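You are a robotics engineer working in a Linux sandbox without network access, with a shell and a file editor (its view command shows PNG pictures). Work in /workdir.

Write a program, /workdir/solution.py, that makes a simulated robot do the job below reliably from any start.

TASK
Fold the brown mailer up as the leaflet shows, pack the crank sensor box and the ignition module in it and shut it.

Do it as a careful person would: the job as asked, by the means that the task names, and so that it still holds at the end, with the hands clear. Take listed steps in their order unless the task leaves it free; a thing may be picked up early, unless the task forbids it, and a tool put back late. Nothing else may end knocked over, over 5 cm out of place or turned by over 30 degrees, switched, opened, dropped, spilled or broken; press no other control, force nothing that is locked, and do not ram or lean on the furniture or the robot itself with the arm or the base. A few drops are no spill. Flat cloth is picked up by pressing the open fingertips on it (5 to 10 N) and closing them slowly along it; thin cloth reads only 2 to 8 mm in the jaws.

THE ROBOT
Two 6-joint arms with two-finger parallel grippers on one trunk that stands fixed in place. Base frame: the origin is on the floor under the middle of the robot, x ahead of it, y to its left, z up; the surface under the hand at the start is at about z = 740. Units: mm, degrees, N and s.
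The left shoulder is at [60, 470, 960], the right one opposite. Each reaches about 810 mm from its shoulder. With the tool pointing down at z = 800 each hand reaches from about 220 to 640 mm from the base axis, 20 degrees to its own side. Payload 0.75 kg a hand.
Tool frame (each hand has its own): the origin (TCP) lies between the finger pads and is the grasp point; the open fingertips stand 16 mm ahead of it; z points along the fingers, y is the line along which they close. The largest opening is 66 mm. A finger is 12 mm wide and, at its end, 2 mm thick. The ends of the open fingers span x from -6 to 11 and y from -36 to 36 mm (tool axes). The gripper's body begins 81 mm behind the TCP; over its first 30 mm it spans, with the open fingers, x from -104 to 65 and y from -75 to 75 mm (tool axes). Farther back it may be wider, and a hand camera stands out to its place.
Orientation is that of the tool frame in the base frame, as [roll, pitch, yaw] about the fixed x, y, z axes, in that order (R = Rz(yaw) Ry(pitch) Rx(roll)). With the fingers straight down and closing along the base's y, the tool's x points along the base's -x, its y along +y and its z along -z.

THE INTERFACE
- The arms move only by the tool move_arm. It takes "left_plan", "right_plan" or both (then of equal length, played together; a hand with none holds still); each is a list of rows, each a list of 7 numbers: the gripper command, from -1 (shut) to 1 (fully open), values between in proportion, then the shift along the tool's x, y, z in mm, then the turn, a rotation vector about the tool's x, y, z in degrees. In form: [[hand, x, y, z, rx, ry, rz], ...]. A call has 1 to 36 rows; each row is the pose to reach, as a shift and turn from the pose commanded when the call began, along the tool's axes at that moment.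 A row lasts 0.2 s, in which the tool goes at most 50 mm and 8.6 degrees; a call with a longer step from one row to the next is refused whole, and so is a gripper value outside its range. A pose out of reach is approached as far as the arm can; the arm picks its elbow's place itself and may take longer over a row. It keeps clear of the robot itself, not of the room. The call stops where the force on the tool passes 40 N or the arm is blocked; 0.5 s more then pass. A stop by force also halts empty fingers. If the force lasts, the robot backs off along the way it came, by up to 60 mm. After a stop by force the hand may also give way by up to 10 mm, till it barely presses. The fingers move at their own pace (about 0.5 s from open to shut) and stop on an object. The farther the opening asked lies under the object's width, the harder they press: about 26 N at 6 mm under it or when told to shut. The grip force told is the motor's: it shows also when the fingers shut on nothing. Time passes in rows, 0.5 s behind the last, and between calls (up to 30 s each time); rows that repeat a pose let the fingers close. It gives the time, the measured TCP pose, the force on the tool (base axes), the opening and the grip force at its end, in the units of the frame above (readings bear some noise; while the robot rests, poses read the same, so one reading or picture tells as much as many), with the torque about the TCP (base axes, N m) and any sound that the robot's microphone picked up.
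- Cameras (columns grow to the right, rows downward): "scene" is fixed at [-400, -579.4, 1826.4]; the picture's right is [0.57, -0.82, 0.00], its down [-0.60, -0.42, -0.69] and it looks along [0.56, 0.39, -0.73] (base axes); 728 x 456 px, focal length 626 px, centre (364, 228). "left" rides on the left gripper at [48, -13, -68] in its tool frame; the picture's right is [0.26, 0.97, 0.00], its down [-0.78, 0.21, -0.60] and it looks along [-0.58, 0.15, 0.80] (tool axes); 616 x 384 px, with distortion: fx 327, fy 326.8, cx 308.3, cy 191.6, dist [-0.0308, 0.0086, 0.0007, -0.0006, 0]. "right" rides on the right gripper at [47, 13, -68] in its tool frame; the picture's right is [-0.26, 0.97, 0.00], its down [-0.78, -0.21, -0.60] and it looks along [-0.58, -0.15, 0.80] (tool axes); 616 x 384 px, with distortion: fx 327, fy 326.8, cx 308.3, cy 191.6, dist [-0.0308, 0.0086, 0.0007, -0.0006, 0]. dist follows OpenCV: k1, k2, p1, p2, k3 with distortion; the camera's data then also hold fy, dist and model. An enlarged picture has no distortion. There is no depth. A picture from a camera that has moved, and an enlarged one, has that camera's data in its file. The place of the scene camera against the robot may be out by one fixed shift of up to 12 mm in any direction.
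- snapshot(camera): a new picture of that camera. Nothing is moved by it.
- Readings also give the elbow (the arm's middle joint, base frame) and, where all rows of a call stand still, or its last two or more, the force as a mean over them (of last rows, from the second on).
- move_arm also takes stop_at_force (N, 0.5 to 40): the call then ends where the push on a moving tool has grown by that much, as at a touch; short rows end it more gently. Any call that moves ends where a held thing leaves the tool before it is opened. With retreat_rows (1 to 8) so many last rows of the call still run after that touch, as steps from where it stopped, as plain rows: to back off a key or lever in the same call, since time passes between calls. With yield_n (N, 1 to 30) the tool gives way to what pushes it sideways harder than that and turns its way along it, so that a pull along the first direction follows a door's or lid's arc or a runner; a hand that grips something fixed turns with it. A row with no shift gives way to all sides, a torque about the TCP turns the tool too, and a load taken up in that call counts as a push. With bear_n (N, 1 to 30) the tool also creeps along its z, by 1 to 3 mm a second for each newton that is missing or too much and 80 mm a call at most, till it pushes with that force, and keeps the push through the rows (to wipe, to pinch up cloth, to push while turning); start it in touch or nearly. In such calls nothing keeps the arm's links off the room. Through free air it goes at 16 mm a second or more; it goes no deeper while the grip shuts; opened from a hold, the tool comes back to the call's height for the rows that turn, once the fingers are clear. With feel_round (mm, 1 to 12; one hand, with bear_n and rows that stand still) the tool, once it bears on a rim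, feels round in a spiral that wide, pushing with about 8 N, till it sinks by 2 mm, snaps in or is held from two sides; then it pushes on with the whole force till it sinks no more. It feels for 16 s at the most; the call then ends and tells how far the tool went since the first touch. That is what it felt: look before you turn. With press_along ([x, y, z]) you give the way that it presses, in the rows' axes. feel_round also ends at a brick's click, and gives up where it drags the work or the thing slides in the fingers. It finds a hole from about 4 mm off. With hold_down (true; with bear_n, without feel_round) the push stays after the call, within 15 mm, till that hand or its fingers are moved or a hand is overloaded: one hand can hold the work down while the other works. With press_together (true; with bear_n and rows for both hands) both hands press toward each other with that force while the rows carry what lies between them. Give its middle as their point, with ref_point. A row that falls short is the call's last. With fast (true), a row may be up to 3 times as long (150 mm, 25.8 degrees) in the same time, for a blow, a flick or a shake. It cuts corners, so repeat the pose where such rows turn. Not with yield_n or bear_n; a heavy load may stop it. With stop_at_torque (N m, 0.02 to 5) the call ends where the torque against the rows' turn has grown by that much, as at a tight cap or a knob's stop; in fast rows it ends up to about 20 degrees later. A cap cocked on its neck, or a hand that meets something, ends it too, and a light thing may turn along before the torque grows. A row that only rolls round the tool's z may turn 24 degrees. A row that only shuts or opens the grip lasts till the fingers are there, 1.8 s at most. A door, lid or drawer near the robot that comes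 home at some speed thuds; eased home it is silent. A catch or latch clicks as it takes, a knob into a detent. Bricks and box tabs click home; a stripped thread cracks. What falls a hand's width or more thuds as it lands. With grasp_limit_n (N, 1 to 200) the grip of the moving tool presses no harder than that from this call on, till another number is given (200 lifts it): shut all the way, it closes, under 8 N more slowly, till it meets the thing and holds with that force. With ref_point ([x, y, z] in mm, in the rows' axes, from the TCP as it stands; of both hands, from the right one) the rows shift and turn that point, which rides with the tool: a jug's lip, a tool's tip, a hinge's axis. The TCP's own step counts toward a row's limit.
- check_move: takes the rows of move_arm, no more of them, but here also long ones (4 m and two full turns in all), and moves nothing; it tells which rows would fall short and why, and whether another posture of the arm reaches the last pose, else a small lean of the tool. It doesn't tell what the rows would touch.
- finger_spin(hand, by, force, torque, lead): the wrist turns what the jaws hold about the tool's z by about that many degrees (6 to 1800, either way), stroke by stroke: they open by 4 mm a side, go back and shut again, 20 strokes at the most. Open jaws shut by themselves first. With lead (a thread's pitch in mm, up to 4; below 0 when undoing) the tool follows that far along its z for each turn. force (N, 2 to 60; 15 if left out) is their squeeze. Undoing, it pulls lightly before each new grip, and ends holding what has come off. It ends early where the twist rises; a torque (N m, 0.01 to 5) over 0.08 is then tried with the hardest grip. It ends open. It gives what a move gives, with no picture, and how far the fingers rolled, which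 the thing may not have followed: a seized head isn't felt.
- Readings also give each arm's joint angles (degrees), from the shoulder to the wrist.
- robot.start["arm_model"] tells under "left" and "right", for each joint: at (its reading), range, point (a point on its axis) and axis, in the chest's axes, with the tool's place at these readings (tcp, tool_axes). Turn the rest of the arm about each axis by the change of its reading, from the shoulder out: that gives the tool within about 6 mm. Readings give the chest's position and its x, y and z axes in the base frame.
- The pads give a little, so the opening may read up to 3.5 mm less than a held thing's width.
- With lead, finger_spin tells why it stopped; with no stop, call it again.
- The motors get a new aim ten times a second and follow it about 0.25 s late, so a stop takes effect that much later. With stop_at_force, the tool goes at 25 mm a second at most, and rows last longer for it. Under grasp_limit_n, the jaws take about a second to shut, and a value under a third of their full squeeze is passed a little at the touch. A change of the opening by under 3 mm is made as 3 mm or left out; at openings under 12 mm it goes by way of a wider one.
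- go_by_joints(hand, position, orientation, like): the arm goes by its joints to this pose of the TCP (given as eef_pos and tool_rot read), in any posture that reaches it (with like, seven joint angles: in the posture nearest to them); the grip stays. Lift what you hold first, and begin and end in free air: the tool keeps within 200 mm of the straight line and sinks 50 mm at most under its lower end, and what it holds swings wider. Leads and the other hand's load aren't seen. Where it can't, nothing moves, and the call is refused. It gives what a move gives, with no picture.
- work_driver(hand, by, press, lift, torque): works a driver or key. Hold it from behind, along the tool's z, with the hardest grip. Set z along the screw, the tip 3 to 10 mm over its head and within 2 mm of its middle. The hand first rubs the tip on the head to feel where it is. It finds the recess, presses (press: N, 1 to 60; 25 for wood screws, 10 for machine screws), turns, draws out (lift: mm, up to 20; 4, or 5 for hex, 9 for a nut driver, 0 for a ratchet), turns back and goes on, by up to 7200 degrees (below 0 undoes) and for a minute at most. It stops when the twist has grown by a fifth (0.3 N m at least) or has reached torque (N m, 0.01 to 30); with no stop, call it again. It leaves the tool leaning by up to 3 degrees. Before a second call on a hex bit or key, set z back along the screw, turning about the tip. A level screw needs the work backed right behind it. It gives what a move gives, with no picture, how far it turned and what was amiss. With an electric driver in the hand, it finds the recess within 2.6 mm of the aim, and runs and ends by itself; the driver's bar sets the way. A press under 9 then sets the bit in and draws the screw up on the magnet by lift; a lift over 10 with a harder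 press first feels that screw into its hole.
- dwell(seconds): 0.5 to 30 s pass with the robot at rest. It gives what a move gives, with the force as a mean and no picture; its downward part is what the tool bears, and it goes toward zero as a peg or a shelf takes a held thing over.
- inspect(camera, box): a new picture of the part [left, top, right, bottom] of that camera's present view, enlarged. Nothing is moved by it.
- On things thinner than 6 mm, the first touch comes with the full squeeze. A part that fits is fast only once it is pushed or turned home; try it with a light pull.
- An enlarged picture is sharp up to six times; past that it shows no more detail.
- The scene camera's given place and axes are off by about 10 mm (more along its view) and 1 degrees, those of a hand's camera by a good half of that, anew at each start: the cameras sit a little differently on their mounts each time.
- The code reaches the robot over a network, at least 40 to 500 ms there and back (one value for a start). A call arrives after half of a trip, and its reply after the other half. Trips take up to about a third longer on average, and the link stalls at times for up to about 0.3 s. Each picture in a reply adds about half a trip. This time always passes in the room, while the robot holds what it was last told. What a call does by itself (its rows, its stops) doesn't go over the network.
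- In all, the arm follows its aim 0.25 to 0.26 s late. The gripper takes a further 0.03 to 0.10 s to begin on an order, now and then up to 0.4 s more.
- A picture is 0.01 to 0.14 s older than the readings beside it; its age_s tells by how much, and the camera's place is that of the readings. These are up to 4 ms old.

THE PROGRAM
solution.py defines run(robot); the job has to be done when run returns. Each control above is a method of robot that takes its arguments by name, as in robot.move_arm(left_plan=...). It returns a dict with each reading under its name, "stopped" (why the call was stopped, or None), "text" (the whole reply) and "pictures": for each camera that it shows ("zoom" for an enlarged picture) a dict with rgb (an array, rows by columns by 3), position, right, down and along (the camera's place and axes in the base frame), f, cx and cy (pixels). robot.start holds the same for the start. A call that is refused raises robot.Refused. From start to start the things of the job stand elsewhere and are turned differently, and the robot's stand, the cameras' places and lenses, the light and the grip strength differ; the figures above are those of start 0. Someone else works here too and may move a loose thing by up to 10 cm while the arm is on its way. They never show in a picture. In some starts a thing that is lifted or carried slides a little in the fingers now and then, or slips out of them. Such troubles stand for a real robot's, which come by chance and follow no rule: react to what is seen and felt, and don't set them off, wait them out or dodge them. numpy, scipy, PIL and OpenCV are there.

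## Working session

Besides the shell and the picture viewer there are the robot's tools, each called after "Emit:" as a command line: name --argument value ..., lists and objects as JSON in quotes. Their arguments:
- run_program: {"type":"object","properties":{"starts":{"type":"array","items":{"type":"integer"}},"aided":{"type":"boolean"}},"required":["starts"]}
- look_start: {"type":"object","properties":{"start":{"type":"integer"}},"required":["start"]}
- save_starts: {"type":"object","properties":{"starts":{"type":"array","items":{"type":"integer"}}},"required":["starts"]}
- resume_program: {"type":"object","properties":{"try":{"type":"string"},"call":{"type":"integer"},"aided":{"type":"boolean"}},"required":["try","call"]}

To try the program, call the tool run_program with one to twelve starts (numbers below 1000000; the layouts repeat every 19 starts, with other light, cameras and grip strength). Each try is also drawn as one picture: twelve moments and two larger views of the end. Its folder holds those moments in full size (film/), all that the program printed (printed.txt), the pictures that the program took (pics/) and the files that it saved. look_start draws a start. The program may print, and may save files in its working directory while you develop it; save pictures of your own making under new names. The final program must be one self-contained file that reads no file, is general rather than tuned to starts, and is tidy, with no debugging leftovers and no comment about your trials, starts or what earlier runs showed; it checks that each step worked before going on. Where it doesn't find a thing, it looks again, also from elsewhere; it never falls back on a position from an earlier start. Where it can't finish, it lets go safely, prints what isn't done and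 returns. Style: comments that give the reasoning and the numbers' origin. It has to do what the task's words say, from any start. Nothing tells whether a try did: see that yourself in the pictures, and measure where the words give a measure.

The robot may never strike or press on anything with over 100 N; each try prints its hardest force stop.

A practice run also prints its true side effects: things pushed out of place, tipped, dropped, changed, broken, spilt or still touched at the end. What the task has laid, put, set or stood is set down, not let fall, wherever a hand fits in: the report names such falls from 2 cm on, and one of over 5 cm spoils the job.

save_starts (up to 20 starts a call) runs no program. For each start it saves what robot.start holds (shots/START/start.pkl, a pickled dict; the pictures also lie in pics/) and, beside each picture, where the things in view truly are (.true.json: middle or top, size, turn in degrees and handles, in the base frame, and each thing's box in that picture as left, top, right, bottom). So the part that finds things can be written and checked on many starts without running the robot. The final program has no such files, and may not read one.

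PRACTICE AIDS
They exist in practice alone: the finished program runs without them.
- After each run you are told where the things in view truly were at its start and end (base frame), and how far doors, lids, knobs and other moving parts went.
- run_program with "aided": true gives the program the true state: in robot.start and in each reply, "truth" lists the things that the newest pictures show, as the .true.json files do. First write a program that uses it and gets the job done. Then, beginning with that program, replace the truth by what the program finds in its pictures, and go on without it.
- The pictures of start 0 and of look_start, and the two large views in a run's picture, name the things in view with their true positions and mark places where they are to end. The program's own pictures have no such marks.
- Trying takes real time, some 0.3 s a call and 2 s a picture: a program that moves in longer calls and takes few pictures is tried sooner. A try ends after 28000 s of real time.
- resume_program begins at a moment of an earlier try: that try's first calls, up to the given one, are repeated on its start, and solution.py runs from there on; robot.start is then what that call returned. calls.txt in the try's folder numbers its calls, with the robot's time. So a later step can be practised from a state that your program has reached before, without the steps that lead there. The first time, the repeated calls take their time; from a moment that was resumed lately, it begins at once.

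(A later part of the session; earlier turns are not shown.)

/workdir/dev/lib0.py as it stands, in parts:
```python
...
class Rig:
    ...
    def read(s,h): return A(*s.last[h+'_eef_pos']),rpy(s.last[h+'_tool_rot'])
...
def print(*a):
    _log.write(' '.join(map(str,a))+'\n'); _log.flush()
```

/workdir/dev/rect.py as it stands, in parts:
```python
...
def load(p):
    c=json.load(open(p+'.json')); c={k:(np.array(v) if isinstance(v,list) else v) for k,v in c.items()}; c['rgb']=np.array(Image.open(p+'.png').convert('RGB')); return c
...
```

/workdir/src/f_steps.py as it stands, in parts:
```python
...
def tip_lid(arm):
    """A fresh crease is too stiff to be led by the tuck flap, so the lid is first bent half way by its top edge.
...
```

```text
truly, parts that move: brown mailer right wall top turns from 90 (shut) to 0 (open) degrees: 0 at the start, -0.2 to 60.2 on the way, 29.8 at the end; brown mailer right inner wall turns from 90 (shut) to 0 (open) degrees: 0 at the start, 0 to 131.9 on the way, 72.3 at the end; brown mailer right outer wall turns from 90 (shut) to 0 (open) degrees: -0 at the start, -0.1 to 90.5 on the way, 51.6 at the end; brown mailer right front ear turns from 90 (shut) to 0 (open) degrees: -0 at the start, -23.5 to 159.2 on the way, 88.7 at the end; brown mailer right back ear turns from 90 (shut) to 0 (open) degrees: 0 at the start, -47 to 156.7 on the way, 88.9 at the end; brown mailer left wall top turns from 90 (shut) to 0 (open) degrees: 0 at the start, -0.1 to 14.7 on the way, 4.2 at the end; brown mailer front wall turns from 90 (shut) to 0 (open) degrees: 0 at the start, 0 to 147.1 on the way, 86.6 at the end; brown mailer left outer wall turns from 90 (shut) to 0 (open) degrees: -0 at the start, -12.9 to 0.8 on the way, 0.3 at the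 end
Stopped: the mailer could not be made out. Not done: roll in the side walls, pack the goods, fold the tuck flap and the wings, shut the lid

start 28: the program ran to its end; ended at 1255 s after 645 calls; force stops 0; side effects: none; picture: runs/060_start28/film.png
truly, at the start (base frame, mm): brown mailer middle [369.0, -103.0, 741.0], turned -95.0 degrees; crank sensor box middle [471.0, -358.0, 749.0], turned -122.0 degrees; brown mailer inside top [373.0, -103.0, 743.0], turned -95.0 degrees; ignition module middle [452.0, 157.0, 748.0], turned 115.0 degrees; brown mailer left inner wall middle [387.0, 90.0, 741.0], turned to 0.0 degrees (shut 90.0, open 0.0); brown mailer left wall top middle [384.0, 56.0, 741.0], turned to 0.0 degrees (shut 90.0, open 0.0); brown mailer left outer wall middle [381.0, 21.0, 741.0], turned to -0.0 degrees (shut 90.0, open 0.0); brown mailer left front ear middle [296.0, 18.0, 741.0], turned to -0.0 degrees (shut 90.0, open 0.0); brown mailer left back ear middle [463.0, 3.0, 741.0], turned to 0.0 degrees (shut 90.0, open 0.0); brown mailer front wall middle [284.0, -95.0, 741.0], turned to 0.0 degrees (shut 90.0, open 0.0); brown mailer right inner wall middle [352.0, -296.0, 741.0], turned to 0.0 degrees (shut 90.0, open 0.0); brown mailer right wall top middle [355.0, -262.0, 741.0], turned to 0.0 degrees (shut 90.0, open 0.0); brown mailer left lid wing middle [548.0, -14.0, 741.0], turned to 0.0 degrees (shut 90.0, open 0.0); brown mailer back wall middle [455.0, -111.0, 741.0], turned to -0.0 degrees (shut 90.0, open 0.0); brown mailer right outer wall middle [358.0, -228.0, 741.0], turned to -0.0 degrees (shut 90.0, open 0.0); brown mailer right back ear middle [443.0, -224.0, 741.0], turned to 0.0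 degrees (shut 90.0, open 0.0)
truly, at the end (base frame, mm): brown mailer middle [412.0, -4.0, 741.0], turned -92.0 degrees; crank sensor box middle [418.0, -33.0, 752.0], turned 178.0 degrees; brown mailer inside top [416.0, -4.0, 743.0], turned -92.0 degrees; ignition module middle [409.0, 24.0, 751.0], turned 179.0 degrees; brown mailer left wall top middle [416.0, 86.0, 805.0], turned to 88.4 degrees (shut 90.0, open 0.0); brown mailer right wall top middle [409.0, -94.0, 805.0], turned to 87.8 degrees (shut 90.0, open 0.0); brown mailer left outer wall middle [416.0, 90.0, 773.0], turned to 89.6 degrees (shut 90.0, open 0.0); brown mailer right outer wall middle [409.0, -97.0, 773.0], turned to 89.6 degrees (shut 90.0, open 0.0); brown mailer left inner wall middle [416.0, 83.0, 774.0], turned to 91.0 degrees (shut 90.0, open 0.0); brown mailer left lid wing middle [417.0, 78.0, 779.0], turned to 91.1 degrees (shut 90.0, open 0.0); brown mailer right inner wall middle [409.0, -90.0, 774.0], turned to 91.5 degrees (shut 90.0, open 0.0); brown mailer right lid wing middle [410.0, -86.0, 779.0], turned to 90.4 degrees (shut 90.0, open 0.0); brown mailer right back ear middle [438.0, -95.0, 771.0], turned to 89.5 degrees (shut 90.0, open 0.0); brown mailer lid middle [413.0, -4.0, 802.0], turned to 91.5 degrees (shut 90.0, open 0.0); brown mailer tuck flap middle [361.0, -2.0, 772.0], turned to 88.1 degrees (shut 90.0, open 0.0); brown mailer front wall middle [358.0, -1.0, 773.0], turned to 89.3 degrees (shut 90.0, open 0.0)
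truly, parts that move: brown mailer left inner wall turns from 90 (shut) to 0 (open) degrees: 0 at the start, 0 to 112.4 on the way, 91 at the end; brown mailer left wall top turns from 90 (shut) to 0 (open) degrees: 0 at the start, -0.6 to 98.1 on the way, 88.4 at the end; brown mailer left outer wall turns from 90 (shut) to 0 (open) degrees: -0 at the start, -0.4 to 90.4 on the way, 89.6 at the end; brown mailer left front ear turns from 90 (shut) to 0 (open) degrees: -0 at the start, -26.4 to 154.8 on the way, 89.5 at the end; brown mailer left back ear turns from 90 (shut) to 0 (open) degrees: 0 at the start, -32 to 155.6 on the way, 89.5 at the end; brown mailer front wall turns from 90 (shut) to 0 (open) degrees: 0 at the start, 0 to 147.8 on the way, 89.3 at the end; brown mailer right inner wall turns from 90 (shut) to 0 (open) degrees: 0 at the start, 0 to 110.8 on the way, 91.5 at the end; brown mailer right wall top turns from 90 (shut) to 0 (open) degrees: 0 at the start, -0.2 to 97.7 on the way, 87.8 at the end
The mailer is folded, packed and shut.

start 29: the program ran to its end; ended at 907 s after 457 calls; force stops 0; side effects: none; picture: runs/060_start29/film.png
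truly, at the start (base frame, mm): brown mailer middle [316.0, 13.0, 741.0], turned -122.0 degrees; crank sensor box middle [344.0, -372.0, 749.0], turned -7.0 degrees; brown mailer inside top [320.0, 11.0, 743.0], turned -122.0 degrees; ignition module middle [440.0, 343.0, 748.0], turned -143.0 degrees; brown mailer right lid wing middle [404.0, -166.0, 741.0], turned to 0.0 degrees (shut 90.0, open 0.0); brown mailer right back ear middle [327.0, -128.0, 741.0], turned to 0.0 degrees (shut 90.0, open 0.0); brown mailer lid middle [460.0, -77.0, 741.0], turned to -0.0 degrees (shut 90.0, open 0.0); brown mailer back wall middle [389.0, -32.0, 741.0], turned to -0.0 degrees (shut 90.0, open 0.0); brown mailer right outer wall middle [250.0, -92.0, 741.0], turned to -0.0 degrees (shut 90.0, open 0.0); brown mailer tuck flap middle [528.0, -120.0, 741.0], turned to -0.0 degrees (shut 90.0, open 0.0); brown mailer right wall top middle [231.0, -122.0, 741.0], turned to 0.0 degrees (shut 90.0, open 0.0); brown mailer right inner wall middle [213.0, -151.0, 741.0], turned to 0.0 degrees (shut 90.0, open 0.0); brown mailer left front ear middle [306.0, 155.0, 741.0], turned to -0.0 degrees (shut 90.0, open 0.0); brown mailer left outer wall middle [383.0, 119.0, 741.0], turned to -0.0 degrees (shut 90.0, open 0.0); brown mailer left wall top middle [402.0, 149.0, 741.0], turned to 0.0 degrees (shut 90.0, open 0.0); brown mailer left inner wall middle [420.0, 178.0, 741.0], turned to 0.0 degrees (shut 90.0, open 0.0)
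truly, at the end (base frame, mm): brown mailer middle [407.0, -3.0, 741.0], turned -92.0 degrees; crank sensor box middle [535.0, -369.0, 749.0], turned -16.0 degrees; brown mailer inside top [411.0, -3.0, 743.0], turned -92.0 degrees; ignition module middle [552.0, 356.0, 748.0], turned -164.0 degrees; brown mailer right lid wing middle [460.0, -110.0, 857.0], turned to 0.5 degrees (shut 90.0, open 0.0); brown mailer left lid wing middle [469.0, 100.0, 857.0], turned to -0.8 degrees (shut 90.0, open 0.0); brown mailer left wall top middle [412.0, 130.0, 795.0], turned to 33.8 degrees (shut 90.0, open 0.0); brown mailer left inner wall middle [411.0, 102.0, 810.0], turned to 71.2 degrees (shut 90.0, open 0.0); brown mailer right wall top middle [404.0, -93.0, 805.0], turned to 80.6 degrees (shut 90.0, open 0.0); brown mailer right outer wall middle [403.0, -96.0, 773.0], turned to 89.6 degrees (shut 90.0, open 0.0); brown mailer left outer wall middle [411.0, 110.0, 766.0], turned to 51.8 degrees (shut 90.0, open 0.0); brown mailer right front ear middle [373.0, -92.0, 772.0], turned to 89.5 degrees (shut 90.0, open 0.0); brown mailer right inner wall middle [404.0, -89.0, 775.0], turned to 98.7 degrees (shut 90.0, open 0.0); brown mailer tuck flap middle [467.0, -5.0, 937.0], turned to 0.0 degrees (shut 90.0, open 0.0); brown mailer right back ear middle [434.0, -94.0, 772.0], turned to 89.5 degrees (shut 90.0, open 0.0); brown mailer left front ear middle [379.0, 89.0, 772.0], turned to 88.8 degrees (shut 90.0, open 0.0)
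truly, parts that move: brown mailer right lid wing turns from 90 (shut) to 0 (open) degrees: 0 at the start, -19 to 35.4 on the way, 0.5 at the end; brown mailer right back ear turns from 90 (shut) to 0 (open) degrees: 0 at the start, -28.9 to 157.1 on the way, 89.5 at the end; brown mailer lid turns from 90 (shut) to 0 (open) degrees: -0 at the start, -0.4 to 7.6 on the way, -0.4 at the end; brown mailer back wall turns from 90 (shut) to 0 (open) degrees: -0 at the start, -0 to 148.5 on the way, 88.5 at the end; brown mailer right outer wall turns from 90 (shut) to 0 (open) degrees: -0 at the start, -0.1 to 90.7 on the way, 89.6 at the end; brown mailer tuck flap turns from 90 (shut) to 0 (open) degrees: -0 at the start, -0 to -0 on the way, 0 at the end; brown mailer right wall top turns from 90 (shut) to 0 (open) degrees: 0 at the start, -0.1 to 97.2 on the way, 80.6 at the end; brown mailer right inner wall turns from 90 (shut) to 0 (open) degrees: 0 at the start, 0 to 110.6 on the way, 98.7 at the end
Stopped: could not roll in the left side. Not done: roll in the side walls, pack the goods, fold the tuck flap and the wings, shut the lid

start 31: the program ran to its end; ended at 1032 s after 599 calls; force stops 0; side effects: none; picture: runs/060_start31/film.png
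truly, at the start (base frame, mm): brown mailer middle [349.0, -58.0, 741.0], turned -87.0 degrees; crank sensor box middle [336.0, -364.0, 749.0], turned 153.0 degrees; brown mailer inside top [353.0, -57.0, 743.0], turned -87.0 degrees; ignition module middle [399.0, 300.0, 748.0], turned -128.0 degrees; brown mailer left inner wall middle [338.0, 136.0, 742.0], turned to -0.0 degrees (shut 90.0, open 0.0); brown mailer right outer wall middle [356.0, -183.0, 741.0], turned to -0.0 degrees (shut 90.0, open 0.0); brown mailer left wall top middle [340.0, 102.0, 742.0], turned to -0.0 degrees (shut 90.0, open 0.0); brown mailer right wall top middle [358.0, -217.0, 741.0], turned to -0.0 degrees (shut 90.0, open 0.0); brown mailer right back ear middle [439.0, -167.0, 741.0], turned to 0.0 degrees (shut 90.0, open 0.0); brown mailer left outer wall middle [342.0, 67.0, 742.0], turned to -0.0 degrees (shut 90.0, open 0.0); brown mailer left back ear middle [427.0, 60.0, 741.0], turned to 0.0 degrees (shut 90.0, open 0.0); brown mailer right inner wall middle [359.0, -252.0, 741.0], turned to -0.0 degrees (shut 90.0, open 0.0); brown mailer right front ear middle [271.0, -176.0, 741.0], turned to -0.0 degrees (shut 90.0, open 0.0); brown mailer back wall middle [434.0, -53.0, 741.0], turned to -0.0 degrees (shut 90.0, open 0.0); brown mailer left lid wing middle [513.0, 57.0, 741.0], turned to 0.0 degrees (shut 90.0, open 0.0); brown mailer left front ear middle [259.0, 51.0, 742.0], turned to -0.0 degrees (shut 90.0, open 0.0)
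truly, at the end (base frame, mm): brown mailer middle [416.0, 2.0, 741.0], turned -91.0 degrees; crank sensor box middle [421.0, -29.0, 752.0], turned 180.0 degrees; brown mailer inside top [420.0, 2.0, 743.0], turned -91.0 degrees; ignition module middle [423.0, 30.0, 751.0], turned 179.0 degrees; brown mailer left wall top middle [418.0, 92.0, 805.0], turned to 89.0 degrees (shut 90.0, open 0.0); brown mailer right wall top middle [415.0, -88.0, 805.0], turned to 88.0 degrees (shut 90.0, open 0.0); brown mailer right outer wall middle [415.0, -92.0, 773.0], turned to 89.6 degrees (shut 90.0, open 0.0); brown mailer left outer wall middle [418.0, 95.0, 773.0], turned to 89.6 degrees (shut 90.0, open 0.0); brown mailer left inner wall middle [418.0, 88.0, 774.0], turned to 90.3 degrees (shut 90.0, open 0.0); brown mailer right inner wall middle [415.0, -84.0, 774.0], turned to 91.3 degrees (shut 90.0, open 0.0); brown mailer left lid wing middle [419.0, 84.0, 779.0], turned to 90.5 degrees (shut 90.0, open 0.0); brown mailer right lid wing middle [416.0, -80.0, 779.0], turned to 90.3 degrees (shut 90.0, open 0.0); brown mailer lid middle [417.0, 2.0, 802.0], turned to 91.5 degrees (shut 90.0, open 0.0); brown mailer tuck flap middle [365.0, 3.0, 772.0], turned to 88.1 degrees (shut 90.0, open 0.0); brown mailer front wall middle [362.0, 3.0, 773.0], turned to 89.3 degrees (shut 90.0, open 0.0); brown mailer back wall middle [470.0, 1.0, 773.0], turned to 91.0 degrees (shut 90.0, open 0.0)
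truly, parts that move: brown mailer left inner wall turns from 90 (shut) to 0 (open) degrees: -0 at the start, -0 to 109 on the way, 90.3 at the end; brown mailer right outer wall turns from 90 (shut) to 0 (open) degrees: -0 at the start, -0.1 to 90.4 on the way, 89.6 at the end; brown mailer left wall top turns from 90 (shut) to 0 (open) degrees: -0 at the start, -0.2 to 99.1 on the way, 89 at the end; brown mailer right wall top turns from 90 (shut) to 0 (open) degrees: -0 at the start, -0.2 to 98 on the way, 88 at the end; brown mailer right back ear turns from 90 (shut) to 0 (open) degrees: 0 at the start, -55.3 to 151.8 on the way, 89.5 at the end; brown mailer left outer wall turns from 90 (shut) to 0 (open) degrees: -0 at the start, -0.1 to 90.4 on the way, 89.6 at the end; brown mailer left back ear turns from 90 (shut) to 0 (open) degrees: 0 at the start, -55.3 to 157.7 on the way, 89.5 at the end; brown mailer right inner wall turns from 90 (shut) to 0 (open) degrees: -0 at the start, -0.1 to 110.6 on the way, 91.3 at the end
The mailer is folded, packed and shut.

start 32: the program ran to its end; ended at 1103 s after 655 calls; force stops 0; side effects: none; picture: runs/060_start32/film.png
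truly, at the start (base frame, mm): brown mailer middle [341.0, -84.0, 741.0], turned -99.0 degrees; crank sensor box middle [390.0, -412.0, 749.0], turned -66.0 degrees; brown mailer inside top [345.0, -85.0, 743.0], turned -99.0 degrees; ignition module middle [284.0, 171.0, 748.0], turned -10.0 degrees; brown mailer left outer wall middle [359.0, 39.0, 741.0], turned to -0.0 degrees (shut 90.0, open 0.0); brown mailer left wall top middle [364.0, 74.0, 741.0], turned to 0.0 degrees (shut 90.0, open 0.0); brown mailer left inner wall middle [370.0, 108.0, 741.0], turned to 0.0 degrees (shut 90.0, open 0.0); brown mailer left front ear middle [274.0, 41.0, 741.0], turned to -0.0 degrees (shut 90.0, open 0.0); brown mailer left back ear middle [441.0, 16.0, 741.0], turned to 0.0 degrees (shut 90.0, open 0.0); brown mailer front wall middle [256.0, -72.0, 741.0], turned to 0.0 degrees (shut 90.0, open 0.0); brown mailer back wall middle [425.0, -97.0, 741.0], turned to -0.0 degrees (shut 90.0, open 0.0); brown mailer right inner wall middle [312.0, -276.0, 741.0], turned to 0.0 degrees (shut 90.0, open 0.0); brown mailer left lid wing middle [524.0, -6.0, 741.0], turned to 0.0 degrees (shut 90.0, open 0.0); brown mailer right wall top middle [317.0, -242.0, 741.0], turned to 0.0 degrees (shut 90.0, open 0.0); brown mailer right back ear middle [407.0, -209.0, 741.0], turned to 0.0 degrees (shut 90.0, open 0.0); brown mailer lid middle [508.0, -110.0, 741.0], turned to -0.0 degrees (shut 90.0, open 0.0)
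truly, at the end (base frame, mm): brown mailer middle [420.0, 5.0, 741.0], turned -94.0 degrees; crank sensor box middle [424.0, -28.0, 752.0], turned -2.0 degrees; brown mailer inside top [424.0, 5.0, 743.0], turned -94.0 degrees; ignition module middle [425.0, 35.0, 751.0], turned -4.0 degrees; brown mailer left wall top middle [426.0, 95.0, 805.0], turned to 88.9 degrees (shut 90.0, open 0.0); brown mailer right wall top middle [414.0, -85.0, 805.0], turned to 88.1 degrees (shut 90.0, open 0.0); brown mailer left outer wall middle [426.0, 98.0, 773.0], turned to 89.6 degrees (shut 90.0, open 0.0); brown mailer right outer wall middle [414.0, -88.0, 773.0], turned to 89.6 degrees (shut 90.0, open 0.0); brown mailer left inner wall middle [426.0, 91.0, 774.0], turned to 90.5 degrees (shut 90.0, open 0.0); brown mailer left lid wing middle [427.0, 86.0, 779.0], turned to 91.3 degrees (shut 90.0, open 0.0); brown mailer right inner wall middle [414.0, -81.0, 774.0], turned to 91.2 degrees (shut 90.0, open 0.0); brown mailer right lid wing middle [416.0, -76.0, 779.0], turned to 91.2 degrees (shut 90.0, open 0.0); brown mailer right back ear middle [444.0, -87.0, 771.0], turned to 89.5 degrees (shut 90.0, open 0.0); brown mailer lid middle [420.0, 5.0, 802.0], turned to 91.5 degrees (shut 90.0, open 0.0); brown mailer tuck flap middle [369.0, 8.0, 772.0], turned to 88.1 degrees (shut 90.0, open 0.0); brown mailer front wall middle [366.0, 9.0, 773.0], turned to 89.3 degrees (shut 90.0, open 0.0)
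truly, parts that move: brown mailer left outer wall turns from 90 (shut) to 0 (open) degrees: -0 at the start, -0.4 to 90.4 on the way, 89.6 at the end; brown mailer left wall top turns from 90 (shut) to 0 (open) degrees: 0 at the start, -0.2 to 98.1 on the way, 88.9 at the end; brown mailer left inner wall turns from 90 (shut) to 0 (open) degrees: 0 at the start, -0.1 to 111.5 on the way, 90.5 at the end; brown mailer left front ear turns from 90 (shut) to 0 (open) degrees: -0 at the start, -24.8 to 156.1 on the way, 89.5 at the end; brown mailer left back ear turns from 90 (shut) to 0 (open) degrees: 0 at the start, -39.1 to 150.8 on the way, 89.5 at the end; brown mailer front wall turns from 90 (shut) to 0 (open) degrees: 0 at the start, 0 to 147.6 on the way, 89.3 at the end; brown mailer back wall turns from 90 (shut) to 0 (open) degrees: -0 at the start, -0 to 150.8 on the way, 91 at the end; brown mailer right inner wall turns from 90 (shut) to 0 (open) degrees: 0 at the start, 0 to 111.3 on the way, 91.2 at the end
Trying again: the ignition module is not in the hand
Trying again: the ignition module is not in the hand
The mailer is folded, packed and shut.

start 33: the program ran to its end; ended at 717 s after 388 calls; force stops 0; side effects: pk box left roll is still touched; picture: runs/060_start33/film.png
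truly, at the start (base frame, mm): brown mailer middle [323.0, 3.0, 741.0], turned -73.0 degrees; crank sensor box middle [421.0, -244.0, 749.0], turned 17.0 degrees; brown mailer inside top [327.0, 4.0, 743.0], turned -73.0 degrees; ignition module middle [332.0, 370.0, 748.0], turned -179.0 degrees; brown mailer right outer wall middle [360.0, -117.0, 741.0], turned to -0.0 degrees (shut 90.0, open 0.0); brown mailer right wall top middle [370.0, -150.0, 741.0], turned to 0.0 degrees (shut 90.0, open 0.0); brown mailer right front ear middle [276.0, -130.0, 741.0], turned to -0.0 degrees (shut 90.0, open 0.0); brown mailer right inner wall middle [380.0, -183.0, 741.0], turned to 0.0 degrees (shut 90.0, open 0.0); brown mailer right back ear middle [437.0, -81.0, 741.0], turned to 0.0 degrees (shut 90.0, open 0.0); brown mailer left outer wall middle [287.0, 123.0, 741.0], turned to -0.0 degrees (shut 90.0, open 0.0); brown mailer left wall top middle [277.0, 156.0, 741.0], turned to 0.0 degrees (shut 90.0, open 0.0); brown mailer front wall middle [242.0, -22.0, 741.0], turned to 0.0 degrees (shut 90.0, open 0.0); brown mailer left inner wall middle [267.0, 189.0, 741.0], turned to 0.0 degrees (shut 90.0, open 0.0); brown mailer left front ear middle [210.0, 87.0, 741.0], turned to -0.0 degrees (shut 90.0, open 0.0); brown mailer left back ear middle [371.0, 136.0, 741.0], turned to 0.0 degrees (shut 90.0, open 0.0); brown mailer back wall middle [405.0, 28.0, 741.0], turned to -0.0 degrees (shut 90.0, open 0.0)
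truly, at the end (base frame, mm): brown mailer middle [320.0, -251.0, 823.0], turned -26.0 degrees; crank sensor box middle [541.0, -364.0, 749.0], turned -15.0 degrees; brown mailer inside top [320.0, -248.0, 820.0], turned -26.0 degrees; ignition module middle [544.0, 365.0, 748.0], turned -165.0 degrees; brown mailer front wall middle [346.0, -249.0, 882.0], turned to 84.9 degrees (shut 90.0, open 0.0); brown mailer left front ear middle [266.0, -202.0, 892.0], turned to 89.8 degrees (shut 90.0, open 0.0); brown mailer right front ear middle [419.0, -275.0, 830.0], turned to 88.4 degrees (shut 90.0, open 0.0); brown mailer right inner wall middle [444.0, -237.0, 805.0], turned to 73.4 degrees (shut 90.0, open 0.0); brown mailer right outer wall middle [428.0, -276.0, 790.0], turned to 51.9 degrees (shut 90.0, open 0.0); brown mailer right wall top middle [459.0, -261.0, 791.0], turned to 29.4 degrees (shut 90.0, open 0.0); brown mailer left back ear middle [255.0, -172.0, 831.0], turned to 90.6 degrees (shut 90.0, open 0.0); brown mailer left outer wall middle [215.0, -200.0, 866.0], turned to 0.8 degrees (shut 90.0, open 0.0); brown mailer lid middle [364.0, -128.0, 786.0], turned to -0.6 degrees (shut 90.0, open 0.0); brown mailer right back ear middle [408.0, -245.0, 768.0], turned to 88.3 degrees (shut 90.0, open 0.0); brown mailer back wall middle [325.0, -201.0, 778.0], turned to 79.8 degrees (shut 90.0, open 0.0); brown mailer left wall top middle [185.0, -185.0, 879.0], turned to 1.3 degrees (shut 90.0, open 0.0)
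truly, parts that move: brown mailer right outer wall turns from 90 (shut) to 0 (open) degrees: -0 at the start, -0.1 to 90.5 on the way, 51.9 at the end; brown mailer right wall top turns from 90 (shut) to 0 (open) degrees: 0 at the start, -0.4 to 59.8 on the way, 29.4 at the end; brown mailer right front ear turns from 90 (shut) to 0 (open) degrees: -0 at the start, -25.3 to 155.8 on the way, 88.4 at the end; brown mailer right inner wall turns from 90 (shut) to 0 (open) degrees: 0 at the start, 0 to 134.6 on the way, 73.4 at the end; brown mailer right back ear turns from 90 (shut) to 0 (open) degrees: 0 at the start, -31.1 to 155.6 on the way, 88.3 at the end; brown mailer left outer wall turns from 90 (shut) to 0 (open) degrees: -0 at the start, -13.7 to 1 on the way, 0.8 at the end; brown mailer left wall top turns from 90 (shut) to 0 (open) degrees: 0 at the start, -0.1 to 18.6 on the way, 1.3 at the end; brown mailer front wall turns from 90 (shut) to 0 (open) degrees: 0 at the start, 0 to 147.3 on the way, 84.9 at the end
Stopped: the mailer could not be made out. Not done: roll in the side walls, pack the goods, fold the tuck flap and the wings, shut the lid

start 35: the program ran to its end; ended at 1124 s after 622 calls; force stops 0; side effects: none; picture: runs/060_start35/film.png
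truly, at the start (base frame, mm): brown mailer middle [323.0, -103.0, 741.0], turned -64.0 degrees; crank sensor box middle [415.0, -456.0, 749.0], turned 39.0 degrees; brown mailer inside top [327.0, -101.0, 743.0], turned -64.0 degrees; ignition module middle [367.0, 175.0, 748.0], turned -56.0 degrees; brown mailer left back ear middle [350.0, 36.0, 741.0], turned to 0.0 degrees (shut 90.0, open 0.0); brown mailer left outer wall middle [269.0, 10.0, 741.0], turned to -0.0 degrees (shut 90.0, open 0.0); brown mailer left lid wing middle [431.0, 65.0, 741.0], turned to 0.0 degrees (shut 90.0, open 0.0); brown mailer left wall top middle [254.0, 42.0, 741.0], turned to 0.0 degrees (shut 90.0, open 0.0); brown mailer back wall middle [401.0, -66.0, 741.0], turned to -0.0 degrees (shut 90.0, open 0.0); brown mailer left inner wall middle [240.0, 72.0, 741.0], turned to 0.0 degrees (shut 90.0, open 0.0); brown mailer lid middle [476.0, -30.0, 741.0], turned to -0.0 degrees (shut 90.0, open 0.0); brown mailer right front ear middle [296.0, -242.0, 741.0], turned to -0.0 degrees (shut 90.0, open 0.0); brown mailer right outer wall middle [377.0, -215.0, 741.0], turned to -0.0 degrees (shut 90.0, open 0.0); brown mailer right wall top middle [392.0, -247.0, 741.0], turned to 0.0 degrees (shut 90.0, open 0.0); brown mailer right inner wall middle [407.0, -278.0, 741.0], turned to 0.0 degrees (shut 90.0, open 0.0); brown mailer left front ear middle [198.0, -36.0, 741.0], turned to -0.0 degrees (shut 90.0, open 0.0)
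truly, at the end (base frame, mm): brown mailer middle [408.0, 5.0, 741.0], turned -92.0 degrees; crank sensor box middle [411.0, -26.0, 752.0], turned 0.0 degrees; brown mailer inside top [412.0, 5.0, 743.0], turned -92.0 degrees; ignition module middle [409.0, 35.0, 751.0], turned -2.0 degrees; brown mailer right wall top middle [405.0, -85.0, 805.0], turned to 89.1 degrees (shut 90.0, open 0.0); brown mailer left wall top middle [411.0, 95.0, 805.0], turned to 89.9 degrees (shut 90.0, open 0.0); brown mailer right outer wall middle [405.0, -88.0, 773.0], turned to 89.6 degrees (shut 90.0, open 0.0); brown mailer left outer wall middle [411.0, 99.0, 773.0], turned to 89.6 degrees (shut 90.0, open 0.0); brown mailer right inner wall middle [405.0, -81.0, 774.0], turned to 90.2 degrees (shut 90.0, open 0.0); brown mailer right lid wing middle [407.0, -76.0, 779.0], turned to 91.3 degrees (shut 90.0, open 0.0); brown mailer left inner wall middle [410.0, 92.0, 774.0], turned to 89.4 degrees (shut 90.0, open 0.0); brown mailer left lid wing middle [412.0, 87.0, 779.0], turned to 89.5 degrees (shut 90.0, open 0.0); brown mailer lid middle [408.0, 5.0, 802.0], turned to 91.5 degrees (shut 90.0, open 0.0); brown mailer tuck flap middle [357.0, 7.0, 772.0], turned to 88.1 degrees (shut 90.0, open 0.0); brown mailer front wall middle [354.0, 7.0, 773.0], turned to 89.3 degrees (shut 90.0, open 0.0); brown mailer back wall middle [461.0, 4.0, 773.0], turned to 91.0 degrees (shut 90.0, open 0.0)
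truly, parts that move: brown mailer left back ear turns from 90 (shut) to 0 (open) degrees: 0 at the start, -38 to 160 on the way, 89.5 at the end; brown mailer left outer wall turns from 90 (shut) to 0 (open) degrees: -0 at the start, -1.1 to 90.4 on the way, 89.6 at the end; brown mailer left lid wing turns from 90 (shut) to 0 (open) degrees: 0 at the start, 0 to 152.5 on the way, 89.5 at the end; brown mailer left wall top turns from 90 (shut) to 0 (open) degrees: 0 at the start, -0.2 to 98.3 on the way, 89.9 at the end; brown mailer back wall turns from 90 (shut) to 0 (open) degrees: -0 at the start, -0 to 150.5 on the way, 91 at the end; brown mailer left inner wall turns from 90 (shut) to 0 (open) degrees: 0 at the start, 0 to 110.7 on the way, 89.4 at the end; brown mailer lid turns from 90 (shut) to 0 (open) degrees: -0 at the start, -1.6 to 91.5 on the way, 91.5 at the end; brown mailer right front ear turns from 90 (shut) to 0 (open) degrees: -0 at the start, -27.7 to 156.5 on the way, 89.5 at the end
The mailer is folded, packed and shut.

start 38: the program ran to its end; ended at 1058 s after 611 calls; force stops 0; side effects: none; picture: runs/060_start38/film.png
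truly, at the start (base frame, mm): brown mailer middle [309.0, -156.0, 741.0], turned -57.0 degrees; crank sensor box middle [351.0, -497.0, 749.0], turned -80.0 degrees; brown mailer inside top [312.0, -153.0, 743.0], turned -57.0 degrees; ignition module middle [356.0, 251.0, 748.0], turned 79.0 degrees; brown mailer left back ear middle [317.0, -14.0, 741.0], turned to 0.0 degrees (shut 90.0, open 0.0); brown mailer right inner wall middle [414.0, -318.0, 741.0], turned to 0.0 degrees (shut 90.0, open 0.0); brown mailer left wall top middle [222.0, -21.0, 741.0], turned to 0.0 degrees (shut 90.0, open 0.0); brown mailer left inner wall middle [203.0, 7.0, 741.0], turned to 0.0 degrees (shut 90.0, open 0.0); brown mailer left outer wall middle [241.0, -51.0, 741.0], turned to -0.0 degrees (shut 90.0, open 0.0); brown mailer right wall top middle [396.0, -290.0, 741.0], turned to 0.0 degrees (shut 90.0, open 0.0); brown mailer right front ear middle [300.0, -297.0, 741.0], turned to -0.0 degrees (shut 90.0, open 0.0); brown mailer left lid wing middle [394.0, 25.0, 741.0], turned to 0.0 degrees (shut 90.0, open 0.0); brown mailer right outer wall middle [377.0, -260.0, 741.0], turned to -0.0 degrees (shut 90.0, open 0.0); brown mailer back wall middle [381.0, -109.0, 741.0], turned to -0.0 degrees (shut 90.0, open 0.0); brown mailer left front ear middle [176.0, -106.0, 741.0], turned to -0.0 degrees (shut 90.0, open 0.0); brown mailer lid middle [451.0, -63.0, 741.0], turned to -0.0 degrees (shut 90.0, open 0.0)
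truly, at the end (base frame, mm): brown mailer middle [399.0, 2.0, 741.0], turned -92.0 degrees; crank sensor box middle [403.0, -26.0, 752.0], turned -1.0 degrees; brown mailer inside top [403.0, 2.0, 743.0], turned -92.0 degrees; ignition module middle [405.0, 35.0, 751.0], turned 177.0 degrees; brown mailer left wall top middle [402.0, 92.0, 804.0], turned to 93.3 degrees (shut 90.0, open 0.0); brown mailer right wall top middle [395.0, -88.0, 805.0], turned to 88.3 degrees (shut 90.0, open 0.0); brown mailer left outer wall middle [402.0, 96.0, 773.0], turned to 89.6 degrees (shut 90.0, open 0.0); brown mailer right outer wall middle [395.0, -91.0, 773.0], turned to 89.6 degrees (shut 90.0, open 0.0); brown mailer left inner wall middle [402.0, 89.0, 773.0], turned to 86.0 degrees (shut 90.0, open 0.0); brown mailer right inner wall middle [396.0, -84.0, 774.0], turned to 91.1 degrees (shut 90.0, open 0.0); brown mailer left lid wing middle [403.0, 84.0, 779.0], turned to 90.7 degrees (shut 90.0, open 0.0); brown mailer right lid wing middle [397.0, -79.0, 779.0], turned to 90.9 degrees (shut 90.0, open 0.0); brown mailer right back ear middle [425.0, -89.0, 771.0], turned to 89.5 degrees (shut 90.0, open 0.0); brown mailer lid middle [399.0, 2.0, 802.0], turned to 91.5 degrees (shut 90.0, open 0.0); brown mailer tuck flap middle [347.0, 4.0, 772.0], turned to 88.1 degrees (shut 90.0, open 0.0); brown mailer front wall middle [344.0, 4.0, 773.0], turned to 89.3 degrees (shut 90.0, open 0.0)
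truly, parts that move: brown mailer left back ear turns from 90 (shut) to 0 (open) degrees: 0 at the start, -36.1 to 157.8 on the way, 89.5 at the end; brown mailer right inner wall turns from 90 (shut) to 0 (open) degrees: 0 at the start, -0.1 to 104.5 on the way, 91.1 at the end; brown mailer left wall top turns from 90 (shut) to 0 (open) degrees: 0 at the start, -0.2 to 98.9 on the way, 93.3 at the end; brown mailer left inner wall turns from 90 (shut) to 0 (open) degrees: 0 at the start, 0 to 100.3 on the way, 86 at the end; brown mailer left outer wall turns from 90 (shut) to 0 (open) degrees: -0 at the start, -0.1 to 90.4 on the way, 89.6 at the end; brown mailer right wall top turns from 90 (shut) to 0 (open) degrees: 0 at the start, -0.6 to 94.8 on the way, 88.3 at the end; brown mailer right front ear turns from 90 (shut) to 0 (open) degrees: -0 at the start, -22.6 to 158.9 on the way, 89.5 at the end; brown mailer left lid wing turns from 90 (shut) to 0 (open) degrees: 0 at the start, -6.2 to 154.5 on the way, 90.7 at the end
The mailer is folded, packed and shut.

start 39: the program ran to its end; ended at 1110 s after 599 calls; force stops 0; side effects: none; picture: runs/060_start39/film.png
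truly, at the start (base frame, mm): brown mailer middle [354.0, -11.0, 741.0], turned -97.0 degrees; crank sensor box middle [348.0, -336.0, 749.0], turned 139.0 degrees; brown mailer inside top [358.0, -11.0, 743.0], turned -97.0 degrees; ignition module middle [453.0, 235.0, 750.0], turned -117.0 degrees; brown mailer right inner wall middle [332.0, -203.0, 741.0], turned to 0.0 degrees (shut 90.0, open 0.0); brown mailer right wall top middle [336.0, -169.0, 741.0], turned to 0.0 degrees (shut 90.0, open 0.0); brown mailer right back ear middle [425.0, -133.0, 741.0], turned to 0.0 degrees (shut 90.0, open 0.0); brown mailer right outer wall middle [340.0, -135.0, 741.0], turned to -0.0 degrees (shut 90.0, open 0.0); brown mailer right lid wing middle [511.0, -134.0, 741.0], turned to 0.0 degrees (shut 90.0, open 0.0); brown mailer left outer wall middle [368.0, 114.0, 741.0], turned to -0.0 degrees (shut 90.0, open 0.0); brown mailer left front ear middle [283.0, 112.0, 742.0], turned to -0.0 degrees (shut 90.0, open 0.0); brown mailer left wall top middle [372.0, 148.0, 741.0], turned to -0.0 degrees (shut 90.0, open 0.0); brown mailer right front ear middle [257.0, -114.0, 742.0], turned to -0.0 degrees (shut 90.0, open 0.0); brown mailer left inner wall middle [376.0, 182.0, 741.0], turned to -0.0 degrees (shut 90.0, open 0.0); brown mailer left back ear middle [450.0, 93.0, 741.0], turned to 0.0 degrees (shut 90.0, open 0.0); brown mailer back wall middle [439.0, -20.0, 741.0], turned to 0.0 degrees (shut 90.0, open 0.0)
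truly, at the end (base frame, mm): brown mailer middle [411.0, 1.0, 741.0], turned -92.0 degrees; crank sensor box middle [413.0, -31.0, 752.0], turned 179.0 degrees; brown mailer inside top [415.0, 1.0, 743.0], turned -92.0 degrees; ignition module middle [413.0, 32.0, 751.0], turned -1.0 degrees; brown mailer right wall top middle [408.0, -89.0, 805.0], turned to 88.5 degrees (shut 90.0, open 0.0); brown mailer left wall top middle [414.0, 92.0, 805.0], turned to 88.8 degrees (shut 90.0, open 0.0); brown mailer right outer wall middle [408.0, -92.0, 773.0], turned to 89.6 degrees (shut 90.0, open 0.0); brown mailer left outer wall middle [414.0, 95.0, 773.0], turned to 89.6 degrees (shut 90.0, open 0.0); brown mailer right inner wall middle [409.0, -85.0, 774.0], turned to 90.9 degrees (shut 90.0, open 0.0); brown mailer left inner wall middle [414.0, 88.0, 774.0], turned to 90.5 degrees (shut 90.0, open 0.0); brown mailer right lid wing middle [410.0, -80.0, 779.0], turned to 91.1 degrees (shut 90.0, open 0.0); brown mailer left lid wing middle [415.0, 83.0, 779.0], turned to 91.4 degrees (shut 90.0, open 0.0); brown mailer right back ear middle [438.0, -89.0, 771.0], turned to 89.5 degrees (shut 90.0, open 0.0); brown mailer lid middle [412.0, 1.0, 802.0], turned to 91.5 degrees (shut 90.0, open 0.0); brown mailer tuck flap middle [360.0, 3.0, 772.0], turned to 88.1 degrees (shut 90.0, open 0.0); brown mailer front wall middle [357.0, 3.0, 773.0], turned to 89.3 degrees (shut 90.0, open 0.0)
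truly, parts that move: brown mailer right inner wall turns from 90 (shut) to 0 (open) degrees: 0 at the start, 0 to 110.2 on the way, 90.9 at the end; brown mailer right wall top turns from 90 (shut) to 0 (open) degrees: 0 at the start, -0.3 to 98 on the way, 88.5 at the end; brown mailer right back ear turns from 90 (shut) to 0 (open) degrees: 0 at the start, -39.9 to 159.4 on the way, 89.5 at the end; brown mailer right outer wall turns from 90 (shut) to 0 (open) degrees: -0 at the start, -0.1 to 90.4 on the way, 89.6 at the end; brown mailer right lid wing turns from 90 (shut) to 0 (open) degrees: 0 at the start, -19 to 154.9 on the way, 91.1 at the end; brown mailer left outer wall turns from 90 (shut) to 0 (open) degrees: -0 at the start, -0.3 to 90.4 on the way, 89.6 at the end; brown mailer left front ear turns from 90 (shut) to 0 (open) degrees: -0 at the start, -26.9 to 155.1 on the way, 89.5 at the end; brown mailer left wall top turns from 90 (shut) to 0 (open) degrees: -0 at the start, -0.2 to 98.1 on the way, 88.8 at the end
The mailer is folded, packed and shut.

start 42: the program ran to its end; ended at 193 s after 153 calls; force stops 0; side effects: none; picture: runs/060_start42/film.png
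truly, at the start (base frame, mm): brown mailer middle [314.0, 37.0, 741.0], turned -104.0 degrees; crank sensor box middle [549.0, -250.0, 749.0], turned 88.0 degrees; brown mailer inside top [318.0, 36.0, 743.0], turned -104.0 degrees; ignition module middle [293.0, 405.0, 748.0], turned -1.0 degrees; brown mailer right back ear middle [367.0, -94.0, 741.0], turned to 0.0 degrees (shut 90.0, open 0.0); brown mailer right outer wall middle [283.0, -84.0, 741.0], turned to -0.0 degrees (shut 90.0, open 0.0); brown mailer right wall top middle [274.0, -117.0, 741.0], turned to 0.0 degrees (shut 90.0, open 0.0); brown mailer right inner wall middle [266.0, -151.0, 741.0], turned to 0.0 degrees (shut 90.0, open 0.0); brown mailer right lid wing middle [452.0, -107.0, 741.0], turned to 0.0 degrees (shut 90.0, open 0.0); brown mailer back wall middle [397.0, 16.0, 741.0], turned to -0.0 degrees (shut 90.0, open 0.0); brown mailer right front ear middle [204.0, -52.0, 741.0], turned to -0.0 degrees (shut 90.0, open 0.0); brown mailer left inner wall middle [363.0, 225.0, 741.0], turned to 0.0 degrees (shut 90.0, open 0.0); brown mailer left wall top middle [354.0, 192.0, 741.0], turned to 0.0 degrees (shut 90.0, open 0.0); brown mailer left outer wall middle [345.0, 158.0, 741.0], turned to -0.0 degrees (shut 90.0, open 0.0); brown mailer lid middle [478.0, -5.0, 741.0], turned to -0.0 degrees (shut 90.0, open 0.0); brown mailer left front ear middle [261.0, 168.0, 741.0], turned to -0.0 degrees (shut 90.0, open 0.0)
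truly, at the end (base frame, mm): brown mailer middle [315.0, 42.0, 742.0], turned -105.0 degrees; crank sensor box middle [549.0, -250.0, 749.0], turned 88.0 degrees; brown mailer inside top [319.0, 40.0, 743.0], turned -105.0 degrees; ignition module middle [217.0, 367.0, 748.0], turned -5.0 degrees; brown mailer left front ear middle [264.0, 173.0, 742.0], turned to 0.0 degrees (shut 90.0, open 0.0); brown mailer left outer wall middle [348.0, 162.0, 742.0], turned to 0.0 degrees (shut 90.0, open 0.0); brown mailer left wall top middle [357.0, 196.0, 742.0], turned to -0.0 degrees (shut 90.0, open 0.0); brown mailer left inner wall middle [366.0, 229.0, 742.0], turned to 0.0 degrees (shut 90.0, open 0.0); brown mailer front wall middle [233.0, 64.0, 742.0], turned to 0.0 degrees (shut 90.0, open 0.0); brown mailer left back ear middle [426.0, 129.0, 742.0], turned to 0.0 degrees (shut 90.0, open 0.0); brown mailer back wall middle [398.0, 19.0, 742.0], turned to 0.0 degrees (shut 90.0, open 0.0); brown mailer right inner wall middle [264.0, -146.0, 742.0], turned to -0.0 degrees (shut 90.0, open 0.0); brown mailer right front ear middle [204.0, -46.0, 742.0], turned to 0.0 degrees (shut 90.0, open 0.0); brown mailer left lid wing middle [507.0, 98.0, 742.0], turned to 0.0 degrees (shut 90.0, open 0.0); brown mailer right outer wall middle [282.0, -79.0, 742.0], turned to -0.0 degrees (shut 90.0, open 0.0); brown mailer right wall top middle [273.0, -113.0, 742.0], turned to 0.1 degrees (shut 90.0, open 0.0)
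truly, parts that move: brown mailer right back ear turns from 90 (shut) to 0 (open) degrees: 0 at the start, 0 to 0 on the way, 0 at the end; brown mailer right outer wall turns from 90 (shut) to 0 (open) degrees: -0 at the start, -0 to -0 on the way, -0 at the end; brown mailer right wall top turns from 90 (shut) to 0 (open) degrees: 0 at the start, 0 to 0.1 on the way, 0.1 at the end; brown mailer right inner wall turns from 90 (shut) to 0 (open) degrees: 0 at the start, 0 to 0 on the way, -0 at the end; brown mailer right lid wing turns from 90 (shut) to 0 (open) degrees: 0 at the start, 0 to 0 on the way, 0 at the end; brown mailer back wall turns from 90 (shut) to 0 (open) degrees: -0 at the start, -0 to -0 on the way, 0 at the end; brown mailer right front ear turns from 90 (shut) to 0 (open) degrees: -0 at the start, -0 to -0 on the way, 0 at the end; brown mailer left inner wall turns from 90 (shut) to 0 (open) degrees: 0 at the start, 0 to 0 on the way, 0 at the end
Trying again: the ignition module is not in the hand
Trying again: the ignition module is not in the hand
Trying again: the ignition module is not in the hand
Trying again: the ignition module is not in the hand
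Trying again: the ignition module is not in the hand
Stopped: the ignition module could not be put aside. Not done: put the goods aside, crease the walls, fold the front and back wall, fold the ears, roll in the side walls, pack the goods, fold the tuck flap and the wings, shut the lid
```

```bash
cd /workdir; cp -r src dev/src_060; cat > dev/again.sh <<'E'
for d in runs/$1*; do echo "== $d: $(tail -1 $d/printed.txt | cut -c1-60)"; grep -E "AGAIN|BLOCKED|STOP|FAILED|press the|Trace" $d/log.txt | grep -v "slide AGAIN" | sed 's/; the commanded.*//; s/stopped in //' | cut -c1-110; done
E
sh dev/again.sh 060
```

```text
== runs/060_start21: The mailer is folded, packed and shut.
== runs/060_start24: The mailer is folded, packed and shut.
== runs/060_start26: Stopped: the mailer could not be made out. Not done: roll in
FAILED the mailer could not be made out
== runs/060_start28: The mailer is folded, packed and shut.
roll in the left side AGAIN (459, 897s)
== runs/060_start29: Stopped: could not roll in the left side. Not done: roll in 
roll in the left side AGAIN (426, 837s)
roll in the left side AGAIN (440, 868s)
FAILED could not roll in the left side
== runs/060_start31: The mailer is folded, packed and shut.
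== runs/060_start32: The mailer is folded, packed and shut.
   STOP 67 row 6 (left hand): the held thing left the tool
BLOCKED the ignition module is not in the hand
   STOP 82 row 5 (left hand): the held thing left the tool
BLOCKED the ignition module is not in the hand
== runs/060_start33: Stopped: the mailer could not be made out. Not done: roll in
FAILED the mailer could not be made out
== runs/060_start35: The mailer is folded, packed and shut.
== runs/060_start38: The mailer is folded, packed and shut.
== runs/060_start39: The mailer is folded, packed and shut.
== runs/060_start42: Stopped: the ignition module could not be put aside. Not don
BLOCKED the ignition module is not in the hand
BLOCKED the ignition module is not in the hand
BLOCKED the ignition module is not in the hand
BLOCKED the ignition module is not in the hand
BLOCKED the ignition module is not in the hand
FAILED the ignition module could not be put aside
```

```bash
cd /workdir
cat > dev/roll_stats.py <<'E'
import sys,pickle,glob,re,numpy as np
f=lambda v:' '.join(f'{x:3.0f}' for x in v)
for d in sorted(sum((glob.glob(f'/workdir/runs/{a}') for a in sys.argv[1:]),[])):
    log=open(d+'/log.txt').read()
    M=pickle.load(open(d+'/moves.pkl','rb'))
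    for h in ('right','left'):
        def ang(r):
            T={t['name'].replace('brown mailer ',''):t.get('now') for t in r.get('truth',[])}
            return [T.get(f'{h} {w}',np.nan) for w in ('wall top','inner wall')]
        s=''
        for tagw in ('curl','raise'):
            dw=[m for m in M if m[1]==f'{tagw} the {h} side' and m[2]=='dwell']
            if dw: s+=f(ang(dw[-1][3]))+' |'
        R=[m for m in M if m[1]==f'roll in the {h} side']
        k=1 if h=='left' else -1
        idx=[i for i,m in enumerate(R) if m[2]=='move_arm' and m[4][k][0][2]==0 and abs(m[4][k][0][0][2]-764)<3]
        if not idx: continue
        i=idx[0]
        s+='|'+' |'.join(f(ang(m[3])) for m in R[i-4:i+1])
        print(f'{d[14:]:12s} {h[0]}',s,'click' if any('click' in str(m[3].get('heard')) for m in R[i-2:i+5]) else 'NO')
E
python3 dev/roll_stats.py '060*' '057*'
```

```text
057_start0   r  -2  13 | 15  34 || 51  31 | 63  34 | 94  63 | 94  66 | 69 111 click
057_start0   l  16  36 | 20  36 ||  8  19 | 57  35 | 99  56 | 99  60 | 70 110 click
057_start1   r  -2  13 | 15  35 ||  4  17 | 54  36 | 99  56 | 99  61 | 70 110 click
057_start1   l  -2  12 | 16  34 ||  5  16 | 58  33 | 99  57 | 99  60 | 73 108 click
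057_start11  r  -2  12 | 16  34 ||  5  16 | 58  34 | 99  56 | 99  60 | 70 110 click
057_start11  l  16  33 | 19  32 ||  8  16 | 56  30 | 99  55 | 99  59 | 72 108 click
057_start15  r  15  36 | 17  35 ||  6  18 | 56  34 | 94  60 | 95  67 | 69 111 click
057_start15  l  -1  11 | 19  32 ||  8  15 | 59  31 | 98  58 | 98  63 | 70 110 click
057_start16  r  -1  12 | 19  33 ||  8  15 | 58  32 | 91  64 | 92  70 | 69 111 click
057_start16  l   9  -2 | 35   9 || 16   1 | 74   9 | 99  56 | 99  59 | 72 108 click
057_start17  r  14  40 | 14  39 ||  1  20 | 54  38 | 87  69 | 89  73 | 69 111 click
057_start17  l  -2  15 | 15  38 ||  1  18 | 55  38 | 98  57 | 98  62 | 69 111 click
057_start18  r  15  19 | 27  21 || 13   8 | 69  19 | 99  58 | 98  61 | 69 111 click
057_start18  l   0  11 | 18  32 ||  7  15 | 58  32 | 99  57 | 99  60 | 69 111 click
057_start3   r  15  18 | 29  20 || 14   8 | 71  18 | 97  59 | 98  63 | 69 111 click
057_start3   l  17  17 | 30  18 || 15   7 | 72  16 | 99  56 | 99  60 | 73 108 click
057_start4   r  -0  12 | 18  34 ||  8  16 | 58  33 | 96  60 | 96  65 | 68 112 click
057_start4   l  -1  12 | 17  34 ||  6  16 | 58  33 | 99  54 | 99  60 | 69 107 click
057_start6   r  -0  11 | 18  32 ||  8  14 | 60  31 | 99  56 | 99  61 | 69 111 click
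057_start6   l   9  25 | 17  32 ||  6  15 | 60  31 | 99  55 | 99  60 | 72 108 click
057_start8   r  -2  13 | 17  34 ||  6  16 | 57  33 | 94  62 | 95  66 | 69 111 click
057_start8   l  16  33 | 19  32 ||  8  16 | 60  31 | 99  56 | 99  61 | 70 110 click
060_start21  r  12  38 | 14  37 ||  1  18 | 52  37 | 97  60 | 98  64 | 69 111 click
060_start21  l  11  52 | 10  45 ||  1  26 | 39  52 | 98  59 | 91  70 | 71 109 click
060_start24  r  14  38 | 17  38 ||  6  20 | 53  38 | 98  56 | 99  61 | 69 111 click
060_start24  l   8  50 |  9  42 ||  1  25 | 42  51 | 98  58 | 98  63 | 70 110 click
060_start26  r  13  52 |  9  41 ||  2  26 | 30  62 | 29 127 | 28 132 | 51 126 NO
060_start28  r  17  40 | 16  35 ||  6  20 | 52  39 | 98  58 | 98  63 | 69 111 click
060_start28  l  11  49 | 10  41 ||  1  24 | 41  50 | 98  59 | 98  63 | 69 111 NO
060_start29  r  14  46 | 13  44 ||  1  23 | 46  46 | 96  59 | 97  63 | 69 111 click
060_start29  l   9  55 |  8  46 ||  1  28 | 34  60 | 40 117 | 37 123 | 55 124 NO
060_start31  r  18  30 | 21  29 ||  9  14 | 62  27 | 98  57 | 98  62 | 69 111 click
060_start31  l  18  31 | 21  29 ||  9  14 | 62  29 | 99  56 | 99  61 | 71 109 click
060_start32  r  25  22 | 31  21 || 15   9 | 71  19 | 99  57 | 98  61 | 69 111 click
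060_start32  l  15  48 | 13  41 ||  4  24 | 42  51 | 98  59 | 98  63 | 68 112 click
060_start33  r  10  54 |  8  44 ||  1  28 | 24  69 | 20 134 | 23 135 | 49 126 NO
060_start35  r  13  50 | 10  41 ||  2  25 | 43  50 | 94  64 | 94  67 | 69 111 click
060_start35  l  15  44 | 11  34 ||  4  22 | 46  43 | 98  56 | 98  60 | 69 111 click
060_start38  r  11  51 |  8  41 ||  1  26 | 38  54 | 94  62 | 95  65 | 70 103 click
060_start38  l  15  33 | 19  33 ||  8  16 | 58  32 | 99  56 | 99  60 | 89  75 click
060_start39  r  16  31 | 18  30 ||  7  14 | 60  30 | 98  57 | 98  63 | 70 110 click
060_start39  l  10  51 | 10  42 ||  2  25 | 38  54 | 98  58 | 98  63 | 70 110 click
```

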